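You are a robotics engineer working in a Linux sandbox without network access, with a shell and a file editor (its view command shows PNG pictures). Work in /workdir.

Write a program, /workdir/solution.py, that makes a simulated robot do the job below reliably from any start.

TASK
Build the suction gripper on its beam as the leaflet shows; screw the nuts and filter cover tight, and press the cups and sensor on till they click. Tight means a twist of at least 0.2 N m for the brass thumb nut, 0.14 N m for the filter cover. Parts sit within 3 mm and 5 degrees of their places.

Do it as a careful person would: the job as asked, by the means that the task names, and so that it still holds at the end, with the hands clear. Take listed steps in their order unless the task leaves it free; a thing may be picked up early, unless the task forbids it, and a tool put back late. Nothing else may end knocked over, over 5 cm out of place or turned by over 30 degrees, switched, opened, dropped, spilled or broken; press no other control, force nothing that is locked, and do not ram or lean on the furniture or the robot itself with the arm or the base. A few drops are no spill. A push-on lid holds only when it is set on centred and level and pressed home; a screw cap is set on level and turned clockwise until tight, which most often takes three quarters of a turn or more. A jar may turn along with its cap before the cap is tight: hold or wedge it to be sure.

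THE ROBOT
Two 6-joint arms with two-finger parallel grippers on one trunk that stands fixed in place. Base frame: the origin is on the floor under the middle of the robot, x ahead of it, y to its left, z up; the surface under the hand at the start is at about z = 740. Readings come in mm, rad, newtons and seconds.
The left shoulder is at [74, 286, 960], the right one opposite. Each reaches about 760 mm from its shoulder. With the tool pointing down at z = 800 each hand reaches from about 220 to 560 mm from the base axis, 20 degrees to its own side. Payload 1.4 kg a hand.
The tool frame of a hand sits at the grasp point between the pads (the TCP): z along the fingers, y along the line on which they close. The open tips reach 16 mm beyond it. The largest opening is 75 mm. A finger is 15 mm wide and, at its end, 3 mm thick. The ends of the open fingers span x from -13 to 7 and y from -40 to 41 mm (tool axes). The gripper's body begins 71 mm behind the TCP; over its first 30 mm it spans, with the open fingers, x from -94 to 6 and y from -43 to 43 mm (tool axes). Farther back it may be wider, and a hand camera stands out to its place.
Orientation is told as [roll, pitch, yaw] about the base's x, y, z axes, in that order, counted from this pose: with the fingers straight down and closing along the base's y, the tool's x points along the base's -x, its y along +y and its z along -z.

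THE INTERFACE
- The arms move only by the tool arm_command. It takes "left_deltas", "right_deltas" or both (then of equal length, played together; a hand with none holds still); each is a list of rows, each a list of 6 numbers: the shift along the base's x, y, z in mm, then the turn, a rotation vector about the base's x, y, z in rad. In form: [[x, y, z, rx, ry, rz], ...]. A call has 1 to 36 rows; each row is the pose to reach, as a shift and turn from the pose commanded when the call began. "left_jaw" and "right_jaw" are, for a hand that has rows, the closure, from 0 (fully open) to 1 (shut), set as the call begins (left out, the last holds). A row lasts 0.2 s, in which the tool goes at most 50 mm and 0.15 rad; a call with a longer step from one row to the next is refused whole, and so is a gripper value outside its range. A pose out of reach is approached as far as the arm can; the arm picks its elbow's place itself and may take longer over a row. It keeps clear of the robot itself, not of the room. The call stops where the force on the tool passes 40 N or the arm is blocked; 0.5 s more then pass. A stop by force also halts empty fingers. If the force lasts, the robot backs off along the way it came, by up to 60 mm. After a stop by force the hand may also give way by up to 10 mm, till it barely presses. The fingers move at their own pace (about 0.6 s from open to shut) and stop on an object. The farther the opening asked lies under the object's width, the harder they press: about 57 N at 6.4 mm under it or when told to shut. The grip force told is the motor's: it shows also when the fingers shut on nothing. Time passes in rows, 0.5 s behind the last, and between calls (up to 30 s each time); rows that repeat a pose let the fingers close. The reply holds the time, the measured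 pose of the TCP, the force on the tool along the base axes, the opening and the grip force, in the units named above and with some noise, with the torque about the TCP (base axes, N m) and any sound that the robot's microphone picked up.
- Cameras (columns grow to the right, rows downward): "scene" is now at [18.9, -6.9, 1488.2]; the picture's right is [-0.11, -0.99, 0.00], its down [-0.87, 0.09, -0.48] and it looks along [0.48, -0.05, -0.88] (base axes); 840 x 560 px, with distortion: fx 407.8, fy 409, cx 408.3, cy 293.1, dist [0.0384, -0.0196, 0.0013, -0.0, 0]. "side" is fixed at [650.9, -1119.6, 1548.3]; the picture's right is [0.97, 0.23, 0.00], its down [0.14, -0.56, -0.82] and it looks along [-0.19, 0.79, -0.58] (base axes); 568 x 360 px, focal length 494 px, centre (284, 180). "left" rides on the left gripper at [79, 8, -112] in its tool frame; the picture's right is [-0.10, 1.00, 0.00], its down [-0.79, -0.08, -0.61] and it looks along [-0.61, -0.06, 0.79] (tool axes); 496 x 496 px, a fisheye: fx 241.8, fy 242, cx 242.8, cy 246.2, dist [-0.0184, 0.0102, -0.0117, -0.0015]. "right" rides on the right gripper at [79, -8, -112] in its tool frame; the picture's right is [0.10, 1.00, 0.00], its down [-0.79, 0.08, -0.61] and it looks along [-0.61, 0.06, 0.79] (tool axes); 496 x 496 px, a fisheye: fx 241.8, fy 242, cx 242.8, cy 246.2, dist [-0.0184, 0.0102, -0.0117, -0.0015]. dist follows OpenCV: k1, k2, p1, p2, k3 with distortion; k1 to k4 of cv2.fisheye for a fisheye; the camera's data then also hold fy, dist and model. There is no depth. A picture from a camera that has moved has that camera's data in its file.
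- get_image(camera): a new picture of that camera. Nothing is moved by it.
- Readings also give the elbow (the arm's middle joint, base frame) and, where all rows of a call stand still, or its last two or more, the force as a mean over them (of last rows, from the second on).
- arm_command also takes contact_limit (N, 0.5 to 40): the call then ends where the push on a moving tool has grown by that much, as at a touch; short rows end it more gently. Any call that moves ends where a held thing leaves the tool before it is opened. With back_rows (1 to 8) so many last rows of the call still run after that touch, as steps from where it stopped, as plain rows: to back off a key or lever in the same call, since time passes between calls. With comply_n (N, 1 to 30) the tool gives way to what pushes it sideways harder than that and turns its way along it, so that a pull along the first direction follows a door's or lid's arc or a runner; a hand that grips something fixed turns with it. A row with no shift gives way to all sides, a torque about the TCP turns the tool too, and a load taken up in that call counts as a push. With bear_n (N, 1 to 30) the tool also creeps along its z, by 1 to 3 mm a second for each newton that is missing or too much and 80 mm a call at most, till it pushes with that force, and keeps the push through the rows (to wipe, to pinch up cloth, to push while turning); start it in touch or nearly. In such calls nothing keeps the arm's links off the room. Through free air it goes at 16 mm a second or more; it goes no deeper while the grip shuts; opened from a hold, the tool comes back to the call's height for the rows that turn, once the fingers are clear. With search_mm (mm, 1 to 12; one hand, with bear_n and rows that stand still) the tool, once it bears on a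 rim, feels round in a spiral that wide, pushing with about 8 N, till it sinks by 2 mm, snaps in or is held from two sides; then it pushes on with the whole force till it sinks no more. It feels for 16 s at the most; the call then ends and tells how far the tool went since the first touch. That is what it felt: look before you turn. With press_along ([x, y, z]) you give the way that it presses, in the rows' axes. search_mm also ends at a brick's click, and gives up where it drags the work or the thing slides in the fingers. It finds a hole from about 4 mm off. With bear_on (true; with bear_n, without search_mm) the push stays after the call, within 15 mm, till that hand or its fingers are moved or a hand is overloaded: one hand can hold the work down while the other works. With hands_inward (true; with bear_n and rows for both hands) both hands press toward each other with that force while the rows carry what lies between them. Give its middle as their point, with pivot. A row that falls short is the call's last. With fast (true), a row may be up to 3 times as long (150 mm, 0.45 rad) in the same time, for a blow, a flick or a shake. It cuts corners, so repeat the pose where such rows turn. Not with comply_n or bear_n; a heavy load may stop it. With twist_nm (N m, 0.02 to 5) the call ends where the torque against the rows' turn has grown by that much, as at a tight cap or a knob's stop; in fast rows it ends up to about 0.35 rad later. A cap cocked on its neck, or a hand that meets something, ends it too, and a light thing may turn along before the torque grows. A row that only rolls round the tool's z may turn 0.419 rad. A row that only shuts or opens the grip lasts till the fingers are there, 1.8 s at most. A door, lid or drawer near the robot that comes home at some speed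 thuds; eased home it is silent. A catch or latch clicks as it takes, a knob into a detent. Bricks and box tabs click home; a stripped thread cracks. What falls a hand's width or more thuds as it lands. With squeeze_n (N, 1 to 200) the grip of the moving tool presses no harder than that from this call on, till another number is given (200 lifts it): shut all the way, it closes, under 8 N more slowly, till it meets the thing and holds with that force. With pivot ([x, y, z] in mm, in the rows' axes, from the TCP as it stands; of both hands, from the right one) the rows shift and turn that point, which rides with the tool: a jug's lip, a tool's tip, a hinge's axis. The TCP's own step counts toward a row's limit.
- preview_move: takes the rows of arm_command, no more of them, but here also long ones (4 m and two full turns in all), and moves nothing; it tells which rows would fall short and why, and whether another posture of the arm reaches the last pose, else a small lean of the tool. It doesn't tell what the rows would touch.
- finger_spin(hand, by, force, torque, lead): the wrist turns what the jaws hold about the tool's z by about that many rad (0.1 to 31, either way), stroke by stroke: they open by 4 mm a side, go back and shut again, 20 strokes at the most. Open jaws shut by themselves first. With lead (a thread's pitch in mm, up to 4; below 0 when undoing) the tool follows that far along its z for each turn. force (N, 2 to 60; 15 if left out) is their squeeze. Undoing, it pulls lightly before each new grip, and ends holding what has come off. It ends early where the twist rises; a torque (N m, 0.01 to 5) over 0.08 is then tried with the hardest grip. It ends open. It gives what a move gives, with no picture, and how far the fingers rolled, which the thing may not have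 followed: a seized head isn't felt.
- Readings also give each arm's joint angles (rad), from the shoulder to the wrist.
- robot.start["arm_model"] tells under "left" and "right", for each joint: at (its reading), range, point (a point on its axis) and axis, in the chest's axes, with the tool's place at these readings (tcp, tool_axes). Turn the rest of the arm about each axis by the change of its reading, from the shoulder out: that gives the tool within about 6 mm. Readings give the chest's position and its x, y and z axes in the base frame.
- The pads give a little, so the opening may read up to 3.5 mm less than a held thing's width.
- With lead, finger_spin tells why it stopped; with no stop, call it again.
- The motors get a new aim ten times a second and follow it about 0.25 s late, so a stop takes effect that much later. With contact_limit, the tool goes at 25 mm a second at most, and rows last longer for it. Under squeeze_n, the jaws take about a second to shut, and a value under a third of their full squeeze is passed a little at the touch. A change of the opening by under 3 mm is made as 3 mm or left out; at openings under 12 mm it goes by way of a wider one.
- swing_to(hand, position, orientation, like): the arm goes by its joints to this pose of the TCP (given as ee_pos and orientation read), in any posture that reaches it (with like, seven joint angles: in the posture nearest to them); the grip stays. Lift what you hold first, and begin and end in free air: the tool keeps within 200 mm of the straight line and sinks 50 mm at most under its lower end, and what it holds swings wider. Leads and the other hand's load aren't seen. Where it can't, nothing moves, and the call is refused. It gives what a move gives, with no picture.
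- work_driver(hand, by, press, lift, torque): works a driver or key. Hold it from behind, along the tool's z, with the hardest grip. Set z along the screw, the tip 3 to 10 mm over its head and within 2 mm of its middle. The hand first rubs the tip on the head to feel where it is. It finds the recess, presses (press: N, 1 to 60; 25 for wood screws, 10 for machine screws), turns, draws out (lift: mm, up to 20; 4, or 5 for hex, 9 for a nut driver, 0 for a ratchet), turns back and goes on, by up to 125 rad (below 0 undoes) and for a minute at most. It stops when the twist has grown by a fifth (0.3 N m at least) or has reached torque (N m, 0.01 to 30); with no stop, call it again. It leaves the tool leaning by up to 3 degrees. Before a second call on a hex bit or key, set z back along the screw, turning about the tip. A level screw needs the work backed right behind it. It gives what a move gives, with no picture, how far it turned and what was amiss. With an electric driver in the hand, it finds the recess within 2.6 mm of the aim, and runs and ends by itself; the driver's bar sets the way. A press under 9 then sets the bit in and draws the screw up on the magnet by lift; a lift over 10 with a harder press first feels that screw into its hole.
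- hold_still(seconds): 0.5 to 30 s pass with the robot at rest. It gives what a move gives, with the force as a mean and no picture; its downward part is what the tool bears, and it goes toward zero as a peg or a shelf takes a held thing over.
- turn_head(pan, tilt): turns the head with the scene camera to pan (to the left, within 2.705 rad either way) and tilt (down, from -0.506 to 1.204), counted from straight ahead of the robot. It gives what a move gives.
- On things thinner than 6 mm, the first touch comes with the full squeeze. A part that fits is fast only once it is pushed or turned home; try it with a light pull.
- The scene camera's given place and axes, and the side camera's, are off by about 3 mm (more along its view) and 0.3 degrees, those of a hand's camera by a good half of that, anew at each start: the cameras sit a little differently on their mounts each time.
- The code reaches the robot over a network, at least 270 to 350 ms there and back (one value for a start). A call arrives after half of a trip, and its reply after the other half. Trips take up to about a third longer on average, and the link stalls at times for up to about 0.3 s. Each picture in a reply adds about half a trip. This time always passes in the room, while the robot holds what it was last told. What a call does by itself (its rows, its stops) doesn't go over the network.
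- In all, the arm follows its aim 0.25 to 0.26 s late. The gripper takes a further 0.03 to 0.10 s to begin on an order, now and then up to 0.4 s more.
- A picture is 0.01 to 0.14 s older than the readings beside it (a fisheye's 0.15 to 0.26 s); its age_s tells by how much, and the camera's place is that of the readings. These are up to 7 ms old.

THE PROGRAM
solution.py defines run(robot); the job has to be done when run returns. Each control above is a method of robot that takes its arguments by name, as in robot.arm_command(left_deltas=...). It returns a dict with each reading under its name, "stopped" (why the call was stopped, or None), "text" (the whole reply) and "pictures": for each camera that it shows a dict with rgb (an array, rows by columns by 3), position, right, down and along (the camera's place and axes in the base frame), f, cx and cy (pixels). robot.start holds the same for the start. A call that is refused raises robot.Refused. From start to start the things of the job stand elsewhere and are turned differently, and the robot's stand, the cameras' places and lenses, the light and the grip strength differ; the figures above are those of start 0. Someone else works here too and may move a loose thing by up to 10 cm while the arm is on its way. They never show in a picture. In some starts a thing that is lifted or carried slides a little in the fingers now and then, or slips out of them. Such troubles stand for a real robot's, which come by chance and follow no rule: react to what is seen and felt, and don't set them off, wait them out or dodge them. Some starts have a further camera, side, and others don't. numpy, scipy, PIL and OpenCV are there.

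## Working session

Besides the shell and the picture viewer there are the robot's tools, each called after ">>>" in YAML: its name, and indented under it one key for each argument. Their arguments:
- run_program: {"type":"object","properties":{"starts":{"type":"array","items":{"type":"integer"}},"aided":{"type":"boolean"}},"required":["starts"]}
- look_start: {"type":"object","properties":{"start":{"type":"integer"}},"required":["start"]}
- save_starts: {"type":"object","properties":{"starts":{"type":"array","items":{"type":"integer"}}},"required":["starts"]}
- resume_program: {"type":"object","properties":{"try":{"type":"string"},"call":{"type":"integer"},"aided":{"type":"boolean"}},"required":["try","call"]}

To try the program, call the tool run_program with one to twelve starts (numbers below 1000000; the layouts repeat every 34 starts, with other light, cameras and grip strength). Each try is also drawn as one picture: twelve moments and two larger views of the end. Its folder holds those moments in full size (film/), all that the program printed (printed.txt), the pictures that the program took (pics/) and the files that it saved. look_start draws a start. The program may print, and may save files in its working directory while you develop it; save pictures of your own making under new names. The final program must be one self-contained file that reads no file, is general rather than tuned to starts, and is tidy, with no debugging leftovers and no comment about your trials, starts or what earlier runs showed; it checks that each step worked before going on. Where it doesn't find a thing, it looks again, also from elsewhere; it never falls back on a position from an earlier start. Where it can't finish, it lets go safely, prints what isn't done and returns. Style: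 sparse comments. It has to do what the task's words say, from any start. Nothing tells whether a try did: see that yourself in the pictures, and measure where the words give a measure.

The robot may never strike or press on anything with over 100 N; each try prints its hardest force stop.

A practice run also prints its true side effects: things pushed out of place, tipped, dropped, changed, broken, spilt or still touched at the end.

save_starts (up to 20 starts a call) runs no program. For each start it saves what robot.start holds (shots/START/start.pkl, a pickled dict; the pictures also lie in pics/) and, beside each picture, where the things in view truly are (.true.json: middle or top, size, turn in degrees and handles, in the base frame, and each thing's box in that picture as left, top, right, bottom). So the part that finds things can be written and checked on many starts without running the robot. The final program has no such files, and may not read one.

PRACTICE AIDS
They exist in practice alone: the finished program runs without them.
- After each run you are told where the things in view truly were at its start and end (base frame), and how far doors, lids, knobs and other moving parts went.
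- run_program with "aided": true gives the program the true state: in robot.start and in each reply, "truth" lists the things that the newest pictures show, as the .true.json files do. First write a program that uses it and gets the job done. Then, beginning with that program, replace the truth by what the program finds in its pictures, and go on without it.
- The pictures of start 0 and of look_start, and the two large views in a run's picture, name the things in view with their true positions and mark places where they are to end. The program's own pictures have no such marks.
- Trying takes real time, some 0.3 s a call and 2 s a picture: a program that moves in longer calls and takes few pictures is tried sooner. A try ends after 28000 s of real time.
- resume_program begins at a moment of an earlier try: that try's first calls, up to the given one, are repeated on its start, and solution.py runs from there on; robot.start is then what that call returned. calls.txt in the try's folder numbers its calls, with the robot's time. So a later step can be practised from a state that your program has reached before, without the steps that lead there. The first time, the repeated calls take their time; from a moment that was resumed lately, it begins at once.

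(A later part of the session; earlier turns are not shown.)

```bash
cd /workdir; cat src/30_arm.py src/20_models.py
```

```text
# ---------------------------------------------------------------- an arm

FLEX = np.array([0, 1.2, -2.0, 10.0, 0, 0]) * 1e-3          # rad per N m, between reading and link
BACKLASH = np.array([3.3, 1.7, 0.3, 1.4, 3.3, 2.5]) * 1e-3
INWARD = rad(70)                                            # the trunk stops the first joint soon after
STIFFNESS = np.array([80.0, 80.0, 80.0, 10.0, 10.0, 10.0])  # N m per rad
# What is learnt of an arm: joint offsets, their local drift, its base's shift against the beam, its camera's turn.
ERROR_SPREAD = np.r_[rad([1.7, 1.0, 1.0, 2.8, 1.6, 3.6]), np.array([1.5, 2, 2, 3, 2.5, 2.5]) * 1e-3, 9, 7, 1.5, [0.003] * 3]
LEAD_SPREAD = np.array([2.1, 2.8, 3.5, 5.6, 5.0, 4.2]) * 1e-3
PULSE_GAIN = np.array([0.6, 0.7, 0.6, 0.45, 0.45, 0.5])
PULSE_NOISE = np.array([1.5, 3.0, 4.0, 2.0, 1.5, 2.0]) * 1e-3
PRESSES = (17, 21, 25, 29)                                  # N, for a push fit
PARK = np.array([270.0, 330, 980])                          # of the left hand

# Outline of the open right gripper as its camera sees it: segments in tool axes.
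GRIPPER_OUTLINE = np.array([
    [11.4, 56.2, -57.3, 10.1, 42.6, -20.8], [9.7, 41.3, -15.8, 7.9, 38.7, 8.7], [-4.4, 36.5, 13.6, -43.9, 36.3, -43.2],
    [4.7, 37.4, 14.7, -1.1, 37.5, 15.3], [-21.2, 51.8, -69.5, 15.2, 52.4, -69.0], [9.7, -44.0, -20.6, 12.0, -55.9, -55.2],
    [7.6, -39.5, 8.6, 9.3, -42.7, -15.9], [-35.1, -36.9, -32.9, -1.3, -35.8, 9.4], [11.9, -56.1, -58.0, 12.9, -55.4, -73.3],
    [2.2, 18.7, -72.2, 1.2, -0.8, -71.8], [9.3, -6.3, -66.0, 9.3, -24.2, -66.0], [-4.6, -2.0, -67.4, -4.6, -1.7, -60.4],
]).reshape(-1, 2, 3)

# A finger from its inner face outward: (z, x from, x to, thickness).
FINGER = np.array([(16, -3, 7, 2), (8, -8, 8, 3), (-20, -28, 10, 6.5), (-48, -47, 11.5, 15), (-58, -75, 12, 19),
                   (-72, -94, 13, 19)], float)


def gripper_hulls(opening):
    """Convex pieces of the gripper, in tool axes."""
    hulls = [corners((13, -94), (-46, 46), (-65, -100)), corners((-10, -75), (-32, 32), (-100, -200))]
    for s in (-1, 1):
        rings = [corners((x0, x1), s * (opening / 2 + np.array([0, thick])), [z]) for z, x0, x1, thick in FINGER]
        hulls += [np.vstack(pair) for pair in zip(rings, rings[1:])]
    return hulls


def nominal_mount(side):
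    along = unit([-0.6117, 0.0594 * side, 0.7888])
    right = np.array([0.0976 * side, 0.9952, 0])
    right = unit(right - along * (along @ right))
    return pose(np.c_[right, np.cross(along, right), along], [78.5, -7.8 * side, -112.3])


def blend(A, B, t, turn=None):
    """Pose between A and B; a tool that closes level keeps doing so."""
    turn = wrap(yaw_of(B) - yaw_of(A)) if turn is None else turn
    rest = logm((rz(turn) @ A[:3, :3]).T @ B[:3, :3])
    return pose(rz(turn * t) @ A[:3, :3] @ expm(rest * t), A[:3, 3] * (1 - t) + B[:3, 3] * t)


class Arm:
    """Moves one arm by its true pose, working against the friction of each joint."""

    def __init__(self, robot, name):
        self.robot, self.name = robot, name
        self.errors, self.doubt = np.zeros(18), np.diag(ERROR_SPREAD**2)
        self.play, self.seat = np.zeros(6), nominal_mount(SIDE[name])
        self.band_trim, self.sag_trim, self.pulse_trim = np.zeros(6), np.zeros(6), np.zeros((2, 6))
        self.travel, self.snaps, self.slip, self.barred, self.failures = np.zeros(6), 0, None, [], []
        self.q = self.joints(robot.start)
        self.take(robot.start)
        self.lead_doubt = np.diag(np.r_[np.zeros(6), LEAD_SPREAD, LEAD_SPREAD]**2)
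        self.reset_aim(0.5)

    def reset_aim(self, spread, strain=0.0):
        """Takes the measured pose for the commanded one, with so many mm of doubt."""
        self.aim = forward(self.name, self.q + strain)
        self.lead_doubt[:6], self.lead_doubt[:, :6] = 0, 0
        self.lead_doubt[:6, :6] = np.diag(spread * np.repeat([1, 0.004], 3))**2

    def joints(self, reply):
        return np.delete(reply[self.name + "_joint angles"], 2)

    def take(self, reply):
        q = self.joints(reply)
        self.play = np.clip(self.play + (q - self.q) / BACKLASH, -1, 1)
        self.travel += abs(q - self.q)
        self.q, self.reply = q, reply
        self.snaps += any(sound in str(reply.get("heard")) for sound in ("snap", "click"))
        self.opening = reply[self.name + "_opening"]
        self.force = np.array(reply.get(self.name + "_mean force", reply[self.name + "_contact_force"]))
        self.load = jacobian(self.name, q).T @ np.r_[1e-3 * self.force, reply[self.name + "_torque"]]

    @property
    def offset(self):
        return self.errors[:6] + self.errors[6:12]

    @property
    def base(self):
        return self.errors[12:15]

    @property
    def mount(self):
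        return self.seat @ pose(expm(self.errors[15:]))

    @property
    def link_angles(self):
        return self.q + self.offset + FLEX * gravity(self.name, self.q) - BACKLASH * self.play

    @property
    def tool(self):
        return shifted(forward(self.name, self.link_angles), self.base)

    def jacobian(self, point):
        return jacobian(self.name, self.link_angles, point - self.base)

    def reading_for(self, T):
        q = inverse(self.name, shifted(T, -self.base))
        return q - self.offset - FLEX * gravity(self.name, q)

    def slack(self, T):
        """How far the nearest joint is from its limit at these poses, or the hand from the parked one."""
        q = inverse(self.name, shifted(T, -self.base))
        limits = np.minimum(q - self.offset - Q_MIN, Q_MAX - q + self.offset).min(-1)
        limits = np.minimum(limits, norm(T[..., :2, 3] - PARK[:2] * [1, SIDE[self.name]], axis=-1) / 200 - 0.8)
        for barred in self.barred:
            limits = np.minimum(limits, norm(q - self.offset - barred, axis=-1))
        return np.minimum(limits, np.minimum(q[..., 2] - Q_MIN[2], 2.5 * (INWARD - q[..., 0])))

    def friction(self, q):
        """Half width of each joint's dead band, and the command offset at its middle."""
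        load = gravity(self.name, q)
        band = np.array([6.5, 10, 5, 22, 18, 14]) + np.array([0, 2.3, 2.7, 8, 8, 8]) * abs(load)
        return band * 1e-3, self.sag_trim - np.array([0, 0.5, 0.8, 4, 4, 4]) * load * 1e-3

    def send(self, commands, opening=None, resumes=2, **options):
        """Plays joint commands, one a row. A stop for a slip in the fingers is noted, and the move goes on."""
        poses = []
        for q in commands:
            T, before = forward(self.name, np.clip(q, Q_MIN + 0.005, Q_MAX - 0.005)), poses[-1] if poses else self.aim
            step = gap(before, T)
            n = int(max(norm(step[:3]) / 49, norm(step[3:]) / 0.145) / (3 if options.get("fast") else 1)) + 1
            poses += [twist(step * (k + 1) / n, before[:3, 3]) @ before for k in range(n)]
        if opening is not None:
            options[self.name + "_jaw"] = float(np.clip(1 - opening / 75, 0, 1))
        for i in range(0, len(poses), 36):
            rows = [gap(self.aim, T).tolist() for T in poses[i:i + 36]]
            reply = self.robot.arm_command(**{self.name + "_deltas": rows}, **options)
            self.take(reply)
            if reply["stopped"]:
                self.reset_aim(4.0)
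                if "left the tool" in reply["stopped"] and resumes:
                    self.slip = self.tool[:3, 3]
                    nearest = norm(np.array(commands) - self.q, axis=1).argmin()
                    return self.send(commands[nearest:], None, resumes - 1, **options)
                break
            if any("out of reach" in key for key in reply):
                self.barred = self.barred[-3:] + [self.q]
                self.reset_aim(6.0, -self.load / STIFFNESS)
                raise Trouble(f"the {self.name} arm fell short")
            self.aim = poses[i:i + 36][-1]
        return reply

    def rest_command(self):
        return self.q + self.friction(self.q)[1]

    def commands_for(self, poses):
        """Commands that lead each joint by its friction, the readings they should give and the ways they end in."""
        commands, way, last = [], np.zeros(6), self.q - BACKLASH * self.play
        for T in poses:
            q = self.reading_for(T)
            way = np.clip(way + (q - last) / 0.002, -1, 1)
            band, sag = self.friction(q)
            commands.append(q + sag + way * (band + self.band_trim + BACKLASH))
            last = q
        return commands, last + way * BACKLASH, way

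    def route(self, targets, speed):
        """Poses a row apart through the targets, easing in and out."""
        poses = [self.tool] + list(targets)
        steps = [gap(a, b) for a, b in zip(poses, poses[1:])]
        knots = np.cumsum([0] + [max(norm(s[:3]), 330 * norm(s[3:]), 1e-3) for s in steps])
        n = int(knots[-1] / (0.2 * speed) * 1.3) + 2
        t = np.arange(1, n + 1) / n
        places = np.interp((t - 0.3 * np.sin(2 * np.pi * t) / (2 * np.pi)) * knots[-1], knots, np.arange(len(knots)))
        spans = np.minimum(places.astype(int), len(steps) - 1)
        return [blend(poses[k], poses[k + 1], u - k) for k, u in zip(spans, places)]

    def glide(self, *targets, speed=200, opening=None, free=True, again=True):
        before = self.q
        commands, goal, way = self.commands_for(self.route(targets, speed))
        stretched = goal[2] < 0.62     # a nearly straight elbow follows late
        reply = self.send(commands + commands[-1:] * (2 + 3 * stretched) + [goal + self.friction(goal)[1]] * (1 + stretched), opening)
        if reply["stopped"] or (free and self.force[2] > 9):
            raise Trouble(f"the {self.name} hand met something")
        if free and not self.learn(goal, way * (abs(goal - before) > 0.02) * (abs(way) > 0.9)) and again:
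            self.glide(targets[-1], speed=60, again=False)

    def learn(self, goal, way):
        """Kalman update of the commanded pose and the friction from where the joints came to rest. False if far off."""
        turn = np.eye(6)
        turn[3:, 3:] = R = self.aim[:3, :3]
        H = np.c_[np.linalg.solve(jacobian(self.name, self.q), turn), -np.diag(way), -np.eye(6)]
        P = self.lead_doubt + np.diag(np.r_[np.zeros(6), LEAD_SPREAD, LEAD_SPREAD] * 0.15)**2
        miss, noise = self.q - goal, np.where(way == 0, 0.1, 0.7 * LEAD_SPREAD)
        near = (abs(miss) < self.friction(goal)[0] + 0.025 + 0.015 * np.eye(6)[5] + 0.1 * max(0.9 - goal[2], 0)).all()
        if not near:
            note('  aim lost', 1e3 * miss, way, self.force)
            P[:6, :6] += np.diag(np.repeat([20, 0.08], 3))**2
            noise = np.minimum(noise, self.friction(goal)[0])
        S = H @ P @ H.T + np.diag(noise)**2
        limit = 3 * np.sqrt(np.diag(S))
        K = P @ H.T @ np.linalg.inv(S)
        x, self.lead_doubt = K @ np.clip(miss, -limit, limit), P - K @ H @ P
        self.aim = pose(R @ expm(x[3:6]), self.aim[:3, 3] + x[:3])
        self.band_trim, self.sag_trim = self.band_trim + x[6:12], self.sag_trim + x[12:]
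        return near

    def nudge(self, step):
        """Moves joints by a few mrad with one short pulse of the command."""
        way, before = np.sign(step), self.q
        step = step + BACKLASH * (way - self.play) * abs(way)
        band, sag = self.friction(before)
        kick = way * (1.55 * band + np.where(way > 0, *self.pulse_trim)) + step / PULSE_GAIN
        rest = before + sag
        self.send([rest, rest + kick, rest], fast=True)
        learn = 0.6 * np.clip((step - self.q + before) * way, -0.006, 0.006) / PULSE_GAIN
        self.pulse_trim = np.clip(self.pulse_trim + learn * np.array([way > 0, way < 0]), -0.02, 0.03)
        self.sag_trim = self.sag_trim - 0.8 * np.clip(self.q - before, -0.006, 0.006) * (way == 0)

    def settle(self, target, tolerance=(1.0, 1.0, 1.0, 0.02), point=(0, 0, 0), tries=6, slant=(0, 0)):
        """Brings a point of the tool within the tolerance (ahead, aside, up, turn) of its target, on a slant through it."""
        weight = np.diag(1 / np.r_[tolerance[:3], [tolerance[3]] * 3])
        weight[:2, 2] = -np.divide(slant, tolerance[:2])
        weight[:3, :3] = weight[:3, :3] @ rz(-yaw_of(target))
        here = pose(None, point)
        for attempt in range(tries + 1):
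            error = weight @ gap(self.tool @ here, target @ here)
            if abs(error).max() < 1 or attempt == tries:
                return abs(error).max()
            J = weight @ self.jacobian(apply(self.tool, point))
            plans = []
            for use in map(np.array, itertools.product((0, 1), repeat=6)):
                step = np.linalg.solve((J * use).T @ (J * use) + np.eye(6) * 0.03**-2, (J * use).T @ error)
                noise = (PULSE_NOISE + 0.15 * abs(step)) * use
                plans.append((norm(error - J @ step)**2 + 0.4 * norm(J * noise)**2, step * use))
            cost, step = min(plans, key=lambda plan: plan[0])
            if cost > norm(error)**2 - 0.3:
                return abs(error).max()
            if abs(step).max() > 0.025:
                self.glide(target, speed=60)
            else:
                self.nudge(step)

    def grip(self, opening, rows=3, **options):
        self.send([self.rest_command()] * rows, opening, **options)

    def relax(self):
        self.grip(None, 2)

    def bearing_down(self, commands, point, force, ahead=0.0):
        """The commands with a push added at a point that rides with the tool: downward, and a share of it ahead."""
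        local, push = apply(inv(self.tool), point), 1e-3 * force * (ahead * rz(yaw_of(self.tool))[:, 0] - UP)
        return [q + push @ jacobian(self.name, q, apply(forward(self.name, q), local))[:3] / STIFFNESS for q in commands]

    def dip_commands(self, point, depth):
        """Commands that lower a point by the shoulder alone, which keeps it from straying sideways."""
        band, sag = self.friction(self.q)
        way, drop = np.sign(depth), depth / -self.jacobian(point)[2, 1]
        lead = way * (band[1] + self.band_trim[1]) + BACKLASH[1] * (way - self.play[1])
        return [self.q + sag + np.eye(6)[1] * (lead + drop * k / 3) for k in (1, 2, 3, 3)]

    def slant(self, point):
        """How far a point goes ahead and aside for each mm that the shoulder lifts it."""
        way = self.jacobian(point)[:3, 1] @ rz(yaw_of(self.tool))
        return way[:2] / way[2]

    def twirl(self, target, point, depth, force, angles):
        """Sets a point down and turns to and fro about it under a light push, so that a hole finds its pin."""
        path = np.concatenate([np.linspace(a, b, int(abs(b - a) / 0.1) + 2)[1:] for a, b in zip((0, *angles), angles)])
        commands = self.bearing_down(self.commands_for([turned(target, a, point) for a in path])[0], point, force)
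        self.send(self.dip_commands(point, depth) + commands + commands[-1:], fast=True)

    def push(self, target, point, force):
        commands = self.commands_for(self.route([target], 30))[0]
        commands = [self.bearing_down([q], point, force * (k + 1) / len(commands))[0] for k, q in enumerate(commands)]
        self.send(commands + commands[-1:] * 2)

    def snap_down(self, point):
        """Presses down at a point ever harder, till a snap is heard. Returns whether it was."""
        rest, before, local = self.rest_command(), self.snaps, apply(inv(self.tool), point)
        for force in PRESSES:
            # Each press rises and falls within one call, since a call must not end far from its aim.
            shares = (0.25, 0.5, 0.75, 1, 1, 1, 1, 1, 0.65, 0.3, 0.1, 0.1)
            reply = self.send([self.bearing_down([rest], point, share * force, 0.15)[0] for share in shares], resumes=0)
            note('  force', force, (apply(self.tool, local) - point) @ rz(yaw_of(self.tool)), self.force @ rz(yaw_of(self.tool)))
            if self.snaps > before or reply["stopped"] or norm(apply(self.tool, local) - point) > 12:
                break
        self.unsettle(0.08)
        return self.snaps > before

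    def drag(self, point, shift, force):
        """Sets a point down and draws it along under a light push."""
        start = raised(self.tool, -5)
        path = [shifted(start, shift * t) for t in np.linspace(0, 1, int(norm(shift) / 5) + 2)]
        commands = self.bearing_down(self.commands_for(path)[0], point, force)
        self.send(self.dip_commands(point, 8) + commands[:1] * 2 + commands + commands[-1:] * 2)

    def stroke(self, start, centre, angle, opening, wait, force=0.0, **options):
        """Sets the fingers, waits so many rows for them and turns about the vertical through the centre."""
        n = int(abs(angle) / (0.17 if angle < 0 else 0.24)) + 2
        t = np.arange(1, n + 1) / n
        t = t - 0.2 * np.sin(2 * np.pi * t) / (2 * np.pi)
        commands, goal, _ = self.commands_for([turned(start, angle * u, centre) for u in t])
        commands = self.bearing_down(commands, centre, force)
        rows = [self.rest_command()] * wait + commands + commands[-1:] + [goal + self.friction(goal)[1]]
        return self.send(rows, opening, fast=True, **options)

    def twist_about(self, point):
        """The torque on the tool about the vertical through a point, N m."""
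        return self.reply[self.name + "_torque"][2] + 1e-3 * np.cross(self.tool[:3, 3] - point, self.force)[2]

    def picture(self):
        keep = np.ones(18)
        keep[6:12] = np.exp(-self.travel.sum() / 1.5 - 0.15 * np.minimum(self.travel / 0.005, 1))
        self.errors, self.travel = self.errors * keep, np.zeros(6)
        self.doubt = self.doubt * np.outer(keep, keep) + np.diag(ERROR_SPREAD**2 * (1 - keep**2))
        view = View(self.robot.get_image(camera=self.name)["pictures"][self.name], self.tool @ self.mount)
        for hull in gripper_hulls(self.opening):
            view.hide(apply(self.tool, hull))
        return view

    def sensitivity(self, view):
        """How the arm's errors move things in its picture, and the spread of that twist about the camera."""
        G = np.zeros((6, 18))
        G[:, :6] = G[:, 6:12] = -self.jacobian(view.eye)
        G[:3, 12:15], G[3:, 15:] = -np.eye(3), -view.C[:3, :3]
        return G, G @ self.doubt @ G.T + np.diag([0.3] * 3 + [0.0007] * 3)**2

    def doubt_at(self, view, point):
        """Covariance of where a point appears in a view, from the arm's errors."""
        A = np.c_[np.eye(3), np.cross(np.eye(3), point - view.eye).T]
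        return A @ self.sensitivity(view)[1] @ A.T

    def unsettle(self, share):
        self.doubt = self.doubt + np.diag(share * ERROR_SPREAD)**2

    def correct(self, view, G, S, fit):
        self.errors = self.errors + self.doubt @ G.T @ np.linalg.solve(S, fit.x)
        view.C = self.tool @ self.mount

    def calibrate(self, view, marks, others):
        """Kalman update of the arm's errors from the beam and what is fixed on it. Returns the fit's score."""
        G, S = self.sensitivity(view)
        fit, unsure = view.fit(marks, others, S, (6, 4, 3, 2, 2), view.eye, room=True), np.diag(S)[3:].max() > 0.012**2
        if unsure or (fit.score < 0.62 and fit.count > 150):
            more = np.diag(0.35 * ERROR_SPREAD)**2
            wide = S + G @ more @ G.T + unsure * np.diag([6] * 3 + [0.015] * 3)**2
            best = search_beam(view, marks, others, wide, fit, 20 if unsure else 5 * (fit.score < 0.45))
            note('  search', fit.score, int(fit.count), best.score, int(best.count), deg(best.x - fit.x))
            if best.score > max(fit.score + 0.07 * (not unsure), 0.58):
                self.doubt = self.doubt + more
                self.correct(view, G, wide, best)
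                G, S = self.sensitivity(view)
                fit = view.fit(marks, others, S, (4, 3, 2, 2), view.eye, room=True)
        if fit.score < (0.65 if unsure else 0.45) or fit.count < (150 if unsure else 80):
            return 0.0
        self.correct(view, G, S, fit)
        W, PG = np.linalg.inv(S), self.doubt @ G.T
        self.doubt = self.doubt - PG @ (W - W @ np.linalg.solve(fit.info + W, W)) @ PG.T
        self.doubt = (self.doubt + self.doubt.T) / 2
        return fit.score

    def seat_camera(self, view):
        """Finds how the camera sits on its mount from the outline of the open fingers."""
        side, t = SIDE[self.name], np.linspace(0, 1, 10)[:, None]
        ends = GRIPPER_OUTLINE * [1, side, 1]
        P = (ends[:, :1] * (1 - t) + ends[:, 1:] * t).reshape(-1, 3)
        G = np.repeat(unit(ends[:, 1] - ends[:, 0]), 10, 0) * side
        sigma, x = np.array([2.0] * 3 + [0.003] * 3), np.zeros(6)

        def seat(x):
            return nominal_mount(side) @ pose(expm(x[3:]), x[:3])

        for reach in (10, 7, 4, 3, 2, 2):
            uv, n = view.lens.across(inv(seat(x)), P, G)
            offset, quality = match(view.image, uv, n, np.full((len(P), 3), 1 / 240), reach)
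            J = np.stack([((view.lens.project(apply(inv(seat(x + e)), P)) - uv) * n).sum(1) / e.sum()
                          for e in np.diag(sigma * 1e-3)], 1)
            dx = np.zeros(6)
            for _ in range(4):
                w = quality / (1 + ((offset - J @ dx) / max(0.3 * reach, 0.5))**2)**2
                dx = np.linalg.solve((J.T * w) @ J + np.diag(sigma**-2), (J.T * w) @ offset - x / sigma**2)
            x = x + dx
        return np.mean((quality > 0) & (abs(offset - J @ dx) < 0.7)), seat(x)


def search_beam(view, marks, others, spread, fit, tries):
    """Looks for a better fit of the beam: slid along its length, and from scattered starts."""
    def fitted(start, reaches):
        return view.fit(marks, others, spread, reaches, view.eye, start, room=True)

    def slid(fit):
        for _ in range(2):
            shift = view.displaced(fit.D).slide(marks, others, 36) if fit.score > 0.3 else 0 * UP
            if abs(shift[1]) > 1.5 or (norm(shift) > 4 and fit.score < 0.7):
                fit = max(fit, fitted(fit.x + [*shift, 0, 0, 0], (5, 4, 3, 2, 2)), key=worth)
        return fit

    def worth(fit):
        return fit.score * np.sqrt(fit.count)

    best = slid(fit)
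    for start in view.scatter(marks, others, spread, view.eye, tries) if tries and best.score < 0.8 else ():
        best = max(best, slid(fitted(start, (6, 5, 4, 3, 2, 2))), key=worth)
        if best.score > 0.8:
            break
    return best


def find_beam(view):
    """Searches a picture from a fixed camera for the beam. Returns the score and the body."""
    P, G, gauges, weight = view.outline([Body(BEAM, pose(None, (540, 0, TABLE)))], [])
    keep = np.random.default_rng(0).random(len(P)) < weight * 500 / max(weight.sum(), 1)
    P, G, gauges = P[keep] - (540, 0, TABLE), G[keep], gauges[keep]
    if len(P) < 50:
        return 0.0, None
    image, ys, guesses = cv2.GaussianBlur(view.image, (0, 0), 1.0), np.arange(-120, 121, 6), []
    for yaw, x in itertools.product(rad([-4, -2, 0, 2, 4]), range(380, 720, 3)):
        n = view.lens.across(inv(view.C) @ pose(rz(yaw), (x, 0, TABLE)), P, G)[1]
        uv = view.project(P @ rz(yaw).T + np.c_[0 * ys + x, ys, 0 * ys + TABLE][:, None])
        merit = np.clip(((sample(image, uv + 2 * n) - sample(image, uv - 2 * n)) * gauges).sum(2), -0.3, 0.7).mean(1)
        guesses.append((merit.max(), x, ys[merit.argmax()], yaw))
    found = []
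    for _, x, y, yaw in sorted(guesses)[-4:]:
        beam = Body(BEAM, pose(rz(yaw), (x, y, TABLE)))
        fit = view.fit([beam], [], [10, 10, 3, 0.004, 0.004, 0.02], (4, 3, 2, 2, 2))
        T = fit.D @ beam.T
        found.append((fit.score, Body(BEAM, pose(rz(yaw_of(T)), (T[0, 3], T[1, 3], TABLE)))))
    return max(found, key=lambda f: f[0])


# ---------------------------------------------------------------- the things

BEAM_TOP = 44.0
STUDS = (-138.7, -46.2, 46.2, 138.7)
STUD_TOP = 68.5
FILTER_Y, FILTER_SEAT, FILTER_PIN, COVER_SEAT = -198.2, 54.8, 69.2, 48.5
SENSOR_Y, SENSOR_PIN = 198.0, 53.5
BAR_FOOT, BAR_TOP = 9.4, 21.4
NIPPLE_Y, NIPPLE_FOOT, NIPPLE_TOP = 56.15, 38.5, 46.7
PLATE_TOP, LEAFLET_SLOPE = 8.0, rad(60)


def lathe(paint, profile, xy=(0, 0)):
    return [Cone(paint, xy, z0, z1, r0, r1) for (z0, r0), (z1, r1) in zip(profile, profile[1:]) if z1 > z0]


def spot(paint, z, r, xy=(0, 0)):
    return Cone(paint, xy, z - 0.05, z + 0.05, r)


def beam_shape():
    solids = [Box("alu", (-15, 15), (-220, 220), (14.4, BEAM_TOP)), Box("jig", (-26, 26), (-236.2, 236.2), (0, 5.5))]
    for s in (-1, 1):
        solids.append(Box("jig", (-19.9, 19.9), (s * 220.5, s * 232.2), (5.5, 24)))
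        solids += [Box("jig", (u * 15.5, u * 25.1), (s * 80.2, s * 104.5), (5.5, 28)) for u in (-1, 1)]
        solids.append(Cone("steel", (0, SENSOR_Y + 10 * s), BEAM_TOP, SENSOR_PIN, 2.5))
    solids += [Cone("steel", (0, y), BEAM_TOP, STUD_TOP, 3) for y in STUDS] + [Box("steel", (15, 28), (-16, 16), (23, 35))]
    solids += lathe("black", [(BEAM_TOP, 14.3), (COVER_SEAT, 14.3), (COVER_SEAT, 11.1), (FILTER_SEAT, 11.1)], (0, FILTER_Y))
    return Shape(solids + [Cone("brass", (0, FILTER_Y), FILTER_SEAT, FILTER_PIN, 3.25)])


def cross_arm_shape():
    solids = [Box("blue", (-10.9, 10.9), (-69.7, 69.7), (10.3, 21.7)), spot("black", 21.7, 3.1)]
    for s in (-1, 1):
        xy = (0, s * NIPPLE_Y)
        solids += [Box("blue", (-10.8, 10.8), (s * 15.7, s * 20.6), (0, 10.3)), Cone("steel", xy, 21.7, 24.8, 6.9),
                   Cone("steel", xy, 24.8, NIPPLE_FOOT, 5.3), Cone("brass", xy, NIPPLE_FOOT, NIPPLE_TOP, 2.85)]
    return Shape(solids)


def plate_shape(width, length, xs, ys):
    slab = Box("plate", (-width / 2, width / 2), (-length / 2, length / 2), (0, PLATE_TOP))
    return Shape([slab] + [Cone("steel", xy, PLATE_TOP, 17, 2.2) for xy in itertools.product(xs, ys)])


BEAM = beam_shape()
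PIN = Shape(lathe("brass", [(0, 2.85), (6.6, 2.85), (8.2, 1.3)]))
PLATES = [plate_shape(86, 180, (-23, 23), (-69, -23, 23, 69)), plate_shape(95, 95, (-28, 28), (-28, 28)),
          plate_shape(56, 110, [0], (-31, 31))]
LEAFLET = Shape([Box("paper", (0, 300), (-211, 211), (-2, 0))])
BELLOWS = lathe("red", [(0, 7.2), (8.2, 7.2), (12.65, 10.8), (16.4, 7.45), (23, 11.4)])
SHAPES = {
    "cross arm": cross_arm_shape(),
    "nut": Shape(lathe("brass", [(0, 6.5), (5.8, 6.5), (5.8, 12.6), (13.9, 12.6)]) + [spot("black", z, 3.1) for z in (0, 13.9)]),
    "cup": Shape(BELLOWS + [spot("mouth", 0, 3.2)]),
    "filter": Shape(lathe("white", [(0, 8.0), (22, 8.0)]) + [spot("jig", z, 3.85) for z in (0, 22)]),
    "cover": Shape(lathe("cover", [(0, 15.75), (12.75, 15.75), (12.75, 14.8), (33.4, 14.8), (35.45, 12.85)])),
    "sensor": Shape([Box("yellow", (-9, 9), (-16.9, 16.9), (0, 29.8))]
                    + [spot("lens", 30.0, 4.6, (0, y)) for y in (-7.3, 7.3)]
                    + [spot("bore", 0.0, 2.6, (0, y)) for y in (-10, 10)]),
}
IN_HAND = {**SHAPES, "cup": Shape(BELLOWS + [spot("mouth", 23, 10.6)])}    # the fingers shade a cup's mouth
NEEDED = {"cross arm": 4, "nut": 4, "cup": 8, "filter": 1, "cover": 1, "sensor": 1}
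ROUND = ("nut", "cup", "filter", "cover")


class Part(Body):
    def __init__(self, kind, T):
        super().__init__(SHAPES[kind], T)
        self.kind, self.doubt, self.score, self.inspected = kind, 1.2, 1.0, False

    @property
    def flipped(self):
        return Part(self.kind, self.T @ twist(np.r_[0, 0, 0, np.pi, 0, 0], self.shape.centre))

    @property
    def upright(self):
        return tilt_of(self.T) < 0.2


class Seat(Part):
    """The place of a part on the beam or on a cross arm; once filled, that part."""

    def __init__(self, kind, parent, p, R=None):
        self.parent, self.local = parent, pose(R, p)
        self.filled, self.fast, self.tries = False, False, 0
        super().__init__(kind, self.home)

    @property
    def home(self):
        return self.parent.T @ self.local


def seats_on(beam):
    foot = BEAM_TOP - BAR_FOOT
    bars = [Seat("cross arm", beam, (0, y, foot), rz(np.pi / 2)) for y in STUDS]
    return (bars + [Seat("nut", beam, (0, y, foot + BAR_TOP)) for y in STUDS]
            + [Seat("cup", bar, (0, y, NIPPLE_FOOT)) for y in (-NIPPLE_Y, NIPPLE_Y) for bar in bars]
            + [Seat("filter", beam, (0, FILTER_Y, FILTER_SEAT)), Seat("cover", beam, (0, FILTER_Y, COVER_SEAT)),
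               Seat("sensor", beam, (0, SENSOR_Y, BEAM_TOP))])
```

```bash
cd /workdir; cat src/10_vision.py
```

```text
# ---------------------------------------------------------------- solids

COLOUR = dict(table=(180, 172, 140), alu=(160, 165, 170), jig=(75, 85, 92), steel=(150, 152, 152),
              black=(35, 35, 37), brass=(150, 120, 50), blue=(45, 90, 155), red=(160, 50, 42),
              yellow=(190, 155, 45), cover=(72, 76, 82), white=(185, 190, 186), plate=(135, 143, 148),
              lens=(70, 32, 28), bore=(85, 68, 25), paper=(200, 196, 178), mouth=(62, 18, 16))
EVEN = dict(red=0.68, mouth=0.68, white=0.8, yellow=0.75)


def corners(x, y, z):
    return np.array(list(itertools.product(x, y, z)), float)


class Box:
    def __init__(self, paint, x, y, z):
        self.paint = paint
        self.lo, self.hi = np.sort(np.array([x, y, z], float), 1).T
        self.centre = (self.lo + self.hi) / 2
        self.radius, self.hull = norm(self.hi - self.centre), corners(x, y, z)
        points, tangents = [], []
        for a in range(3):
            b, c = (a + 1) % 3, (a + 2) % 3
            n = max(round((self.hi[a] - self.lo[a]) / 2.5), 1)
            for u, v in itertools.product((self.lo[b], self.hi[b]), (self.lo[c], self.hi[c])):
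                X = np.zeros((n, 3))
                X[:, a], X[:, b], X[:, c] = self.lo[a] + (np.arange(n) + 0.5) / n * (self.hi[a] - self.lo[a]), u, v
                points.append(X)
                tangents.append(np.tile(np.eye(3)[a], (n, 1)))
        self.outline = np.vstack(points), np.vstack(tangents)

    def edges(self, eye):
        return self.outline

    def hit(self, eye, D):
        D = np.where(abs(D) < 1e-9, 1e-9, D)
        a, b = (self.lo - eye) / D, (self.hi - eye) / D
        near = np.minimum(a, b)
        t, face = near.max(1), near.argmax(1)
        ok = (t < np.maximum(a, b).min(1)) & (t > 0)
        return np.where(ok, t, np.inf), -np.sign(D) * (face[:, None] == np.arange(3))

    def distance(self, X):
        d = np.maximum(self.lo - X, X - self.hi)
        return norm(np.maximum(d, 0), axis=1) + np.minimum(d.max(1), 0)


class Cone:
    """A truncated cone or cylinder along z."""

    def __init__(self, paint, xy, z0, z1, r0, r1=None):
        self.paint = paint
        self.base, self.h = np.array([*xy, z0], float), z1 - z0
        self.r0, self.r1 = r0, r0 if r1 is None else r1
        self.slope = (self.r1 - r0) / self.h
        self.centre = self.base + UP * self.h / 2
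        self.radius = np.hypot(self.h / 2, max(r0, self.r1))
        a = np.linspace(0, 2 * np.pi, 16, endpoint=False)
        self.hull = np.vstack([np.c_[r * np.cos(a), r * np.sin(a), 0 * a + z] for z, r in ((0, r0), (self.h, self.r1))]) + self.base

    def edges(self, eye):
        points, tangents = [], []
        for z, r in ((0, self.r0), (self.h, self.r1)):
            a = np.linspace(0, 2 * np.pi, int(max(4 * r, 8)), endpoint=False)
            points.append(np.c_[r * np.cos(a), r * np.sin(a), 0 * a + z])
            tangents.append(np.c_[-np.sin(a), np.cos(a), 0 * a])
        o = eye - self.base
        spread = np.arccos(np.clip((self.r0 + self.slope * o[2]) / (np.hypot(o[0], o[1]) + 1e-9), -1, 1))
        n = int(max(self.h / 1.3, 1))
        z = (np.arange(n) + 0.5) * self.h / n
        r = self.r0 + self.slope * z
        for a in np.arctan2(o[1], o[0]) + np.array([-spread, spread]):
            points.append(np.c_[r * np.cos(a), r * np.sin(a), z])
            tangents.append(np.tile(unit([self.slope * np.cos(a), self.slope * np.sin(a), 1]), (n, 1)))
        return np.vstack(points) + self.base, np.vstack(tangents)

    def hit(self, eye, D):
        o = eye - self.base
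        r = self.r0 + self.slope * o[2]
        a = D[:, 0]**2 + D[:, 1]**2 - (self.slope * D[:, 2])**2
        a = np.where(abs(a) < 1e-9, 1e-9, a)
        b = D[:, 0] * o[0] + D[:, 1] * o[1] - r * self.slope * D[:, 2]
        disc = b * b - a * (o[0]**2 + o[1]**2 - r * r)
        t = (-b - np.sqrt(np.maximum(disc, 0))) / a
        P = o + t[:, None] * D
        t = np.where((disc > 0) & (t > 0) & (P[:, 2] >= 0) & (P[:, 2] <= self.h), t, np.inf)
        N = unit(np.c_[P[:, :2], -self.slope * np.hypot(P[:, 0], P[:, 1])])
        if not 0 <= o[2] <= self.h:
            z, r, sign = (self.h, self.r1, 1) if o[2] > self.h else (0, self.r0, -1)
            s = (z - o[2]) / np.where(abs(D[:, 2]) < 1e-9, 1e-9, D[:, 2])
            cap = (s > 0) & (np.hypot(o[0] + s * D[:, 0], o[1] + s * D[:, 1]) < r)
            t = np.where(cap, s, t)
            N[cap] = sign * UP
        return t, N

    def distance(self, X):
        X = X - self.base
        side = np.hypot(X[:, 0], X[:, 1]) - self.r0 - self.slope * np.clip(X[:, 2], 0, self.h)
        end = np.maximum(-X[:, 2], X[:, 2] - self.h)
        return np.hypot(np.maximum(side, 0), np.maximum(end, 0)) + np.minimum(np.maximum(side, end), 0)


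class Shape:
    def __init__(self, solids):
        self.solids, self.hull = solids, np.vstack([s.hull for s in solids])
        self.centre = (self.hull.min(0) + self.hull.max(0)) / 2
        self.radius = norm(self.hull - self.centre, axis=1).max() + 0.5

    def edges(self, eye):
        points, tangents = zip(*(s.edges(eye) for s in self.solids))
        return np.vstack(points), np.vstack(tangents)

    def distance(self, X):
        return np.min([s.distance(X) for s in self.solids], 0)


class Body:
    """A shape at a pose."""

    def __init__(self, shape, T):
        self.shape, self.T = shape, T

    @property
    def p(self):
        return self.T[:3, 3]

    @property
    def centre(self):
        return apply(self.T, self.shape.centre)

    def edges(self, eye):
        P, G = self.shape.edges(apply(inv(self.T), eye))
        return apply(self.T, P), G @ self.T[:3, :3].T

    def moved(self, D):
        return Body(self.shape, D @ self.T)


def rays_near(solid, eye, D):
    v = solid.centre - eye
    spare = v @ v - solid.radius**2
    return np.flatnonzero(D @ v > np.sqrt(spare) - 1e-6) if spare > 0 else np.arange(len(D))


def shading(paint, normals, up):
    """Brightness of a paint; some show no steady edges between their faces, and a lying filter has dark ends."""
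    if paint == "white" and abs(up[2]) < 0.7:
        return 1.0 - 0.5 * abs(normals[:, 2])
    return EVEN.get(paint, 0.68 + 0.32 * (normals @ up))


def cast(bodies, eye, D):
    """Depth and expected colour along rays, and the index of the body met (-1: table, -2: bare steel)."""
    depth = np.where(D[:, 2] < -1e-3, (TABLE_SEEN - eye[2]) / np.minimum(D[:, 2], -1e-3), 1e5)
    colour = np.tile(np.array(COLOUR["table"], float), (len(D), 1))
    who = np.full(len(D), -1)
    for i, body in enumerate(bodies):
        R = body.T[:3, :3]
        o, local = (eye - body.p) @ R, D @ R
        near = rays_near(body.shape, o, local)
        local = local[near]
        for solid in body.shape.solids if len(near) else ():
            k = rays_near(solid, o, local)
            if len(k):
                t, N = solid.hit(o, local[k])
                front = t < depth[near[k]]
                k = near[k[front]]
                depth[k], who[k] = t[front], -2 if solid.paint == "steel" else i
                colour[k] = np.outer(shading(solid.paint, N[front], R[2]), COLOUR[solid.paint])
    return depth, colour, who


# ---------------------------------------------------------------- pictures

class Lens:
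    def __init__(self, picture):
        self.f = np.array([picture["f"], picture.get("fy", picture["f"])])
        self.c = np.array([picture["cx"], picture["cy"]])
        self.dist = np.r_[picture.get("dist", []), np.zeros(5)][:5]
        self.fisheye = picture.get("model") == "fisheye"
        self.size = np.array(picture["rgb"].shape[1::-1])

    def project(self, X):
        x, y, z, d = X[..., 0], X[..., 1], X[..., 2], self.dist
        if self.fisheye:
            r = np.hypot(x, y) + 1e-9
            t = np.minimum(np.arctan2(r, z), 1.3)
            t2 = t * t
            k = t * (1 + t2 * (d[0] + t2 * (d[1] + t2 * (d[2] + t2 * d[3])))) / r
            u, v = x * k, y * k
        else:
            u, v = x / np.maximum(z, 1e-3), y / np.maximum(z, 1e-3)
            r2 = np.minimum(u * u + v * v, 2.0)
            k = 1 + r2 * (d[0] + r2 * (d[1] + r2 * d[4]))
            u, v = (u * k + 2 * d[2] * u * v + d[3] * (r2 + 2 * u * u),
                    v * k + d[2] * (r2 + 2 * v * v) + 2 * d[3] * u * v)
        return np.stack([u, v], -1) * self.f + self.c

    def rays(self, uv):
        uv = np.asarray(uv, float)
        a = (uv - self.c) / self.f
        for _ in range(5):
            t = norm(a, axis=-1, keepdims=True) + 1e-9
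            D = np.concatenate([a * np.sin(t) / t, np.cos(t)] if self.fisheye else [a, 0 * t + 1], -1)
            a = a + (uv - self.project(D)) / self.f
        return unit(D)

    def across(self, M, points, tangents):
        """Image points of edge samples under the pose M, and their image normals."""
        uv = self.project(apply(M, points))
        return uv, unit(self.project(apply(M, points + 0.1 * tangents)) - uv) @ [[0, 1], [-1, 0]]


def balanced(rgb):
    """The picture scaled so that the table top has its usual colour."""
    image = rgb.astype(np.float32)
    r, g, b = cv2.split(cv2.blur(image, (5, 5)))
    top = (r > 1.08 * b) & (r < 1.9 * b) & (g > 0.8 * r) & (g < 1.08 * r) & (g > 45)
    if top.sum() > 500:
        top &= g >= np.percentile(g[top], 40)
        image *= (np.array(COLOUR["table"]) / np.median(image[top], 0)).astype(np.float32)
    return image


def sample(image, uv):
    uv = uv.astype(np.float32)
    return cv2.remap(image, uv[..., 0], uv[..., 1], cv2.INTER_LINEAR, borderMode=cv2.BORDER_REPLICATE)


def subdued(c):
    return c - 0.55 * c.mean(-1, keepdims=True)


def gauge(a, b):
    """Colour weights under which the step from a to b reads 1; blind to shade beside a strong colour."""
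    sat_a, sat_b = (np.ptp(c, axis=1) / c.max(1) for c in (a, b))
    pale, step = unit(np.where((sat_a > sat_b)[:, None], b, a)), b - a
    hue = step - pale * (step * pale).sum(1, keepdims=True)
    strong = (np.maximum(sat_a, sat_b) > 0.5) & (norm(hue, axis=1) > 8)
    d = unit(np.where(strong[:, None], hue + 0.08 * step, subdued(subdued(step))))
    return d / np.maximum((d * step).sum(1, keepdims=True), 1)


def match(image, uv, normals, gauges, reach):
    """Offset of the likeliest edge along each normal, and its quality."""
    s = np.arange(-reach - 1, reach + 1.05, 0.5)
    line = uv[:, None] + s[None, :, None] * normals[:, None]
    along = (normals @ [[0, -1], [1, 0]])[:, None]
    v = np.einsum("nsc,nc->ns", sum(sample(image, line + k * along) for k in (-1, 0, 1)) / 3, gauges)
    s, slope = s[2:-2], 0.8 * (v[:, 4:] - v[:, :-4] + 2 * (v[:, 3:-1] - v[:, 1:-3]))
    quality = np.minimum(slope, 1.0) - 0.25 * np.clip(slope - 2, 0, 2)
    peak = np.zeros(slope.shape, bool)
    peak[:, 1:-1] = (slope[:, 1:-1] >= slope[:, :-2]) & (slope[:, 1:-1] > slope[:, 2:]) & (quality[:, 1:-1] > 0.15)
    merit = peak * np.sqrt(np.maximum(quality, 0)) * np.exp(-0.5 * (s / (0.7 * reach))**2)
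    i, j = np.arange(len(uv)), np.clip(merit.argmax(1), 1, len(s) - 2)
    left, mid, right = slope[i, j - 1], slope[i, j], slope[i, j + 1]
    offset = s[j] + 0.5 * np.clip(0.5 * (left - right) / np.minimum(left - 2 * mid + right, -1e-6), -0.5, 0.5)
    return offset, np.where(merit[i, j] > 0, np.clip(quality[i, j] * 1.5, 0, 1), 0)


class Fit:
    """Result of an edge fit: the twist x about a centre, as a pose D, and the picture's information on it."""

    def __init__(self, x, centre, info=None, score=0.0, count=0.0):
        self.x, self.D, self.score, self.count = x, twist(x, centre), score, count
        self.info = np.zeros((6, 6)) if info is None else info


class View:
    def __init__(self, picture, camera=None):
        self.lens, self.image = Lens(picture), balanced(picture["rgb"])
        U, _, V = np.linalg.svd(np.c_[picture["right"], picture["down"], picture["along"]])
        self.told = pose(U @ V, picture["position"])
        self.C = self.told if camera is None else camera
        free = np.zeros(self.image.shape[:2], np.uint8)
        free[4:-4, 4:-4] = 1
        if self.lens.fisheye:
            free &= cv2.circle(0 * free, tuple(int(n) for n in self.lens.size // 2), int(self.lens.size[0] / 2), 1, -1)
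        self.free = free

    @property
    def eye(self):
        return self.C[:3, 3]

    def displaced(self, D):
        """The view as it would be if the whole room were moved by D."""
        view = copy.copy(self)
        view.C = inv(D) @ self.C
        return view

    def project(self, X):
        return self.lens.project(apply(inv(self.C), X))

    def rays(self, uv):
        return self.lens.rays(uv) @ self.C[:3, :3].T

    def shows(self, X):
        ij = np.clip(np.round(self.project(X)).astype(int), 0, self.lens.size - 1)
        return (self.free[ij[..., 1], ij[..., 0]] > 0) & ((X - self.eye) @ self.C[:3, 2] > 0)

    def balance(self, centre):
        """Scales the colours again, by the table top round a point."""
        P = centre + corners(range(-240, 91, 10), range(-420, 421, 10), [0])
        P = P[self.shows(P) & (norm(P - self.eye, axis=1) < 450)]
        if len(P) > 150:
            c = sample(cv2.blur(self.image, (3, 3)), self.project(P)[None])[0] + 1
            warmth = np.log(c[:, 0] / c[:, 2])
            keep = (warmth > 0.12) & (warmth < 0.7) & (c[:, 1] > 0.8 * c[:, 0]) & (c[:, 1] > 70)
            if keep.sum() > 80:
                c = c[keep]
                gain = np.array(COLOUR["table"]) / np.median(c / c[:, 1:2], 0) / np.percentile(c[:, 1], 70)
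                self.image *= gain.astype(np.float32)

    def hide(self, corners, margin=2):
        """Leaves out what lies behind the convex hull of these points."""
        t = np.linspace(0, 1, 5)[:, None, None, None]
        uv = self.project((corners[:, None] * t + corners[None] * (1 - t)).reshape(-1, 3))
        hull = cv2.convexHull(np.round(np.clip(uv, -5000, 5000)).astype(np.int32))
        cv2.fillConvexPoly(self.free, hull, 0)
        cv2.polylines(self.free, [hull], True, 0, 2 * margin)

    def outline(self, bodies, others):
        """Visible edge samples of the bodies: points, tangents, colour gauges and weights."""
        P, G = map(np.vstack, zip(*(body.edges(self.eye) for body in bodies)))
        seen = self.shows(P)
        P, G = P[seen], G[seen]
        P[:, 2] = np.maximum(P[:, 2], TABLE_SEEN)
        uv, far = self.project(P), norm(P - self.eye, axis=1)
        along = (self.project(P + 0.1 * G) - uv) * 10
        n, span = unit(along) @ [[0, 1], [-1, 0]], norm(along, axis=1)
        D = np.vstack([unit(P - self.eye)] + [self.rays(uv + k * n) for k in (-0.3, 0.3, -2.2, 2.2)])
        depth, colour, who = cast(bodies + others, self.eye, D)
        depth, colour, shiny = depth.reshape(5, -1), colour.reshape(5, -1, 3), who.reshape(5, -1) == -2
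        g = gauge(colour[1], colour[2])
        clutter = np.maximum(abs(((colour[3] - colour[1]) * g).sum(1)), abs(((colour[4] - colour[2]) * g).sum(1)))
        ok = ((depth[0] > far - 0.3) & (norm(subdued(colour[2] - colour[1]), axis=1) > 14) & (clutter < 0.7)
              & ~shiny[1] & ~shiny[2] & (span * far / self.lens.f[0] > 0.25))
        return P[ok], G[ok], g[ok], np.minimum(span[ok] * 1.2, 1.0)

    def merits(self, outline, X, width):
        """How well the picture's edges suit an outline with its points at each of the places X."""
        P, G, gauges, weight = outline
        uv, n = self.project(X), width * self.lens.across(inv(self.C), P, G)[1]
        step = ((sample(self.image, uv + n) - sample(self.image, uv - n)) * gauges).sum(2)
        return (np.clip(step, -0.2, 0.7) * self.shows(X)) @ weight

    def slide(self, bodies, others, reach):
        """The shift along the first body's y, and toward the eye, that suits the cross edges best."""
        outline, way = self.outline(bodies, others), bodies[0].T[:3, 1]
        outline = [a[abs(outline[1] @ way) < 0.9] for a in outline]
        nearer = unit(np.cross(way, np.cross(self.eye - bodies[0].centre, way)))
        shifts = corners(range(-reach, reach + 1), range(-12, 13, 3), [0])[:, :2] @ [way, nearer]
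        return shifts[self.merits(outline, outline[0] + shifts[:, None], 1.3).argmax()] if outline[3].sum() > 12 else 0 * way

    def scatter(self, bodies, others, spread, centre, count):
        """The most promising of many twists drawn from the spread."""
        outline, random = self.outline(bodies, others), np.random.default_rng(0)
        keep = random.random(len(outline[3])) < outline[3] * 130 / max(outline[3].sum(), 1)
        if keep.sum() < 20:
            return []
        outline, x = [a[keep] for a in outline], random.multivariate_normal(np.zeros(6), spread, 2500)
        X = (outline[0] - centre) @ Rotation.from_rotvec(-x[:, 3:]).as_matrix() + (centre + x[:, :3])[:, None]
        return x[np.argsort(-self.merits(outline, X.astype(np.float32), 1.7))[:count]]

    def fit(self, bodies, others, spread, reaches=(4, 3, 2, 2), centre=None, start=None, room=False):
        """Moves the bodies, or the room with them, till their edges lie on the picture's; spread is the prior on that twist."""
        centre = bodies[0].p if centre is None else centre
        spread = np.asarray(spread, float)
        prior = np.diag(spread**-2.0) if spread.ndim == 1 else np.linalg.inv(spread)
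        x = np.zeros(6) if start is None else np.array(start, float)
        W, drawn = inv(self.C), None
        for reach in reaches:
            D = twist(x, centre)
            if drawn is None or abs(self.lens.project(apply(W @ D, P)) - drawn).max() > 2.5:
                view, now = (self.displaced(D), bodies) if room else (self, [b.moved(D) for b in bodies])
                P, G, gauges, weight = view.outline(now, others)
                if len(P) < 8:
                    return Fit(x, centre)
                drawn, slop = view.project(P), np.hypot(1, 0.45 * self.lens.f[0] / norm(P - view.eye, axis=1))
                if not room:
                    P, G = apply(inv(D), P), G @ D[:3, :3]
            uv, n = self.lens.across(W @ D, P, G)
            offset, quality = match(self.image, uv, n, gauges, reach)
            steps = np.diag([1e-2] * 3 + [1e-4] * 3)
            J = np.stack([((self.lens.project(apply(W @ twist(x + e, centre), P)) - uv) * n).sum(1) / e.sum()
                          for e in steps], 1)
            scale, dx = np.maximum(0.3 * reach, 0.55 * slop), np.zeros(6)
            for _ in range(4):
                w = quality * weight / (1 + ((offset - J @ dx) / scale)**2)**2 / (1.6 * np.maximum(1, scale))**2
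                info = (J.T * w) @ J
                dx = np.linalg.solve(info + prior, (J.T * w) @ offset - prior @ x)
            x = x + dx
        agree = quality * np.exp(-0.5 * ((offset - J @ dx) / (0.64 * slop))**2)
        return Fit(x, centre, info, float(weight @ agree / weight.sum()), float(weight.sum()))


def locate(views, body, others, spread, reaches):
    """Fits a body in one view after another. Returns the mean score."""
    doubt, noise = np.diag(np.square(spread)), np.diag(np.minimum(spread, [1.5, 1.5, 1.0, 0.015, 0.015, 0.015])**2)
    scores = []
    for view in views:
        S = doubt + noise
        fit = view.fit([body], others, S, reaches, body.centre)
        W = np.linalg.inv(S)
        body.T = twist(doubt @ W @ fit.x, body.centre) @ body.T
        doubt = doubt - doubt @ (W - W @ np.linalg.solve(fit.info + W, W)) @ doubt
        scores.append((fit.score * fit.count, fit.count))
    return sum(s for s, _ in scores) / (sum(n for _, n in scores) + 5)
```

```bash
cd /workdir; cat tmp/L.sh; . tmp/L.sh; echo "--- 28"; L 28 200 222 230; echo "--- 23"; L 23 222 242 230; echo "--- 19"; L 19 352 375 230
```

```text
L () { awk -v a=$2 -v b=$3 '$1>=a && $1<=b' runs/${RUN:-042}_start$1/log.txt | grep -vE " look |checkpoint" | sed -E 's/ +/ /g' | cut -c1-${4:-170}; }
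--- 28
 200 422.0 held cross arm 0.85 93 [-0.02 -0.01 0.07 -0.05 0.02 -0.03] 21.1 range 0.0 -0.0
 200 422.0 twirl cross arm [-0.98 1.03 12.48] 0.97 [ 7.68 -3.65 1. ] 21.1 [([592.0, 24.0, 811.0], 1, 90.0, [786.0, 835.0])]
 201 424.5 push [-1.98 1.21 8.8 ] [ 3.9 -3.24 4.33]
 202 426.4 push [-1.41 0.86 -3.25] [-0.94 -0.78 11.28]
 203 428.2 push [-2.12 0.77 -4.11] [ 4.97 -3.19 4.99]
 203 428.2 push [-2.12 0.77 -4.11] [ 4.97 -3.19 4.99]
 204 428.2 search 0.09 1130 0.77 1115 [-1.35 1.01 -2.8 0.26 0.67 0.12]
 204 428.2 held cross arm 0.87 88 [-0.02 0. 0.08 0.01 -0.17 -0.03] 21.1 range 0.0 -0.0
 204 428.2 twirl cross arm [-0.01 -0.05 0.3 ] 0.62 [ 4.97 -3.19 4.99] 21.1 [([593.0, 23.0, 799.0], 0, 90.0, [775.0, 822.0])]
 208 436.0 measure cross arm 0.94 158 [-0.22 -0.11 0.04 -0.02 -0.07 -0.1 ]
 208 436.0 ===== 2.4 filter at [ 528. -187.] tilt 0 right h((0, 0, 16), None, 0) o32 pick(83,35) -> SEAT [ 586. -221.] (7,35)
 212 449.2 refit filter 0.49 98 [-0.28 0.41 0.09 -0. 0. -0. ] [ 528.21 -187.46 751.05]
 214 452.2 search 0.36 770 0.44 743 [-1.45 -0.69 -1.9 0.42 -1.19 0.31]
 214 452.2 refit filter 0.53 98 [ 0.49 -0.19 -0.06 0. 0. -0. ] [ 527.92 -187.05 751.14]
 215 457.1 TROUBLE Trouble('the right hand met something')
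 217 460.9 ===== 6.5 filter at [ 528. -187.] tilt 0 right h((0, 0, 16), None, 0) o32 pick(90,35) -> SEAT [ 586. -221.] (7,35)
 221 467.5 refit filter 0.52 99 [-0.71 -0.24 -0.07 0. -0. 0. ] [ 528.42 -187.24 751.08]
--- 23
 225 576.1 measure cross arm 0.83 165 [-0.27 -0.18 -0.59 0.22 0.23 -0.07]
 225 576.1 ===== 4.7 nut at [656. 127.] tilt 0 left h((0, 0, 13), None, 0) o42 pick(-7,35) -> [387.5 90. ] (-30,35)
 230 592.4 refit nut 0.75 95 [ 0.08 -1.06 0.05 -0. -0. -0. ] [655.54 126.72 747. ]
 232 596.1 refit nut 0.0 0 [0. 0. 0. 0. 0. 0.] [655.61 125.66 747.05]
 232 596.1 flipped? 0.0 0
 239 608.4 TROUBLE Trouble('the hand does not get to the nut')
 241 612.2 ===== 8.5 nut at [656. 126.] tilt 0 left h((0, 0, 13), None, 0) o42 pick(-15,35) -> [387.5 90. ] (-30,35)
--- 19
 352 759.4 tighten [ 12. -10.79] 0.28 [4.53 0.15 0.21] 28.4
 353 761.1 tighten [ 16. -13.99] 0.51 [ 2.94 -0.41 -0.65] 28.4
 357 766.3 measure cover 0.86 121 [-0.01 -0.21 -0.5 -0.49 0.61 -0.01]
 357 766.3 ===== 11.9 sensor at [ 417. -149.] tilt 90 left h((0, 0, 20), 1, 0) o43 pick(-42,45) -> [297.5 245. ] (-30,-30)
 361 783.7 refit sensor 0.74 136 [ 0.71 -0.21 0.21 -0.28 0.35 0.16] [ 416.89 -149.34 749. ]
 363 786.6 search 0.53 479 0.63 474 [ 0.05 -0.55 0.59 0.05 0.23 0.58]
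 363 786.6 refit sensor 0.88 131 [ 0.17 0.39 -0.21 -0.33 -0.6 -0.33] [ 417.6 -149.56 749.21]
 370 798.4 TROUBLE Trouble('the hand does not get to the sensor')
 372 802.1 ===== 14.2 sensor at [ 418. -149.] tilt 91 right h((0, 0, 15), 2, 0) o46 pick(47,20) -> [335. 70.] (45,20)
```

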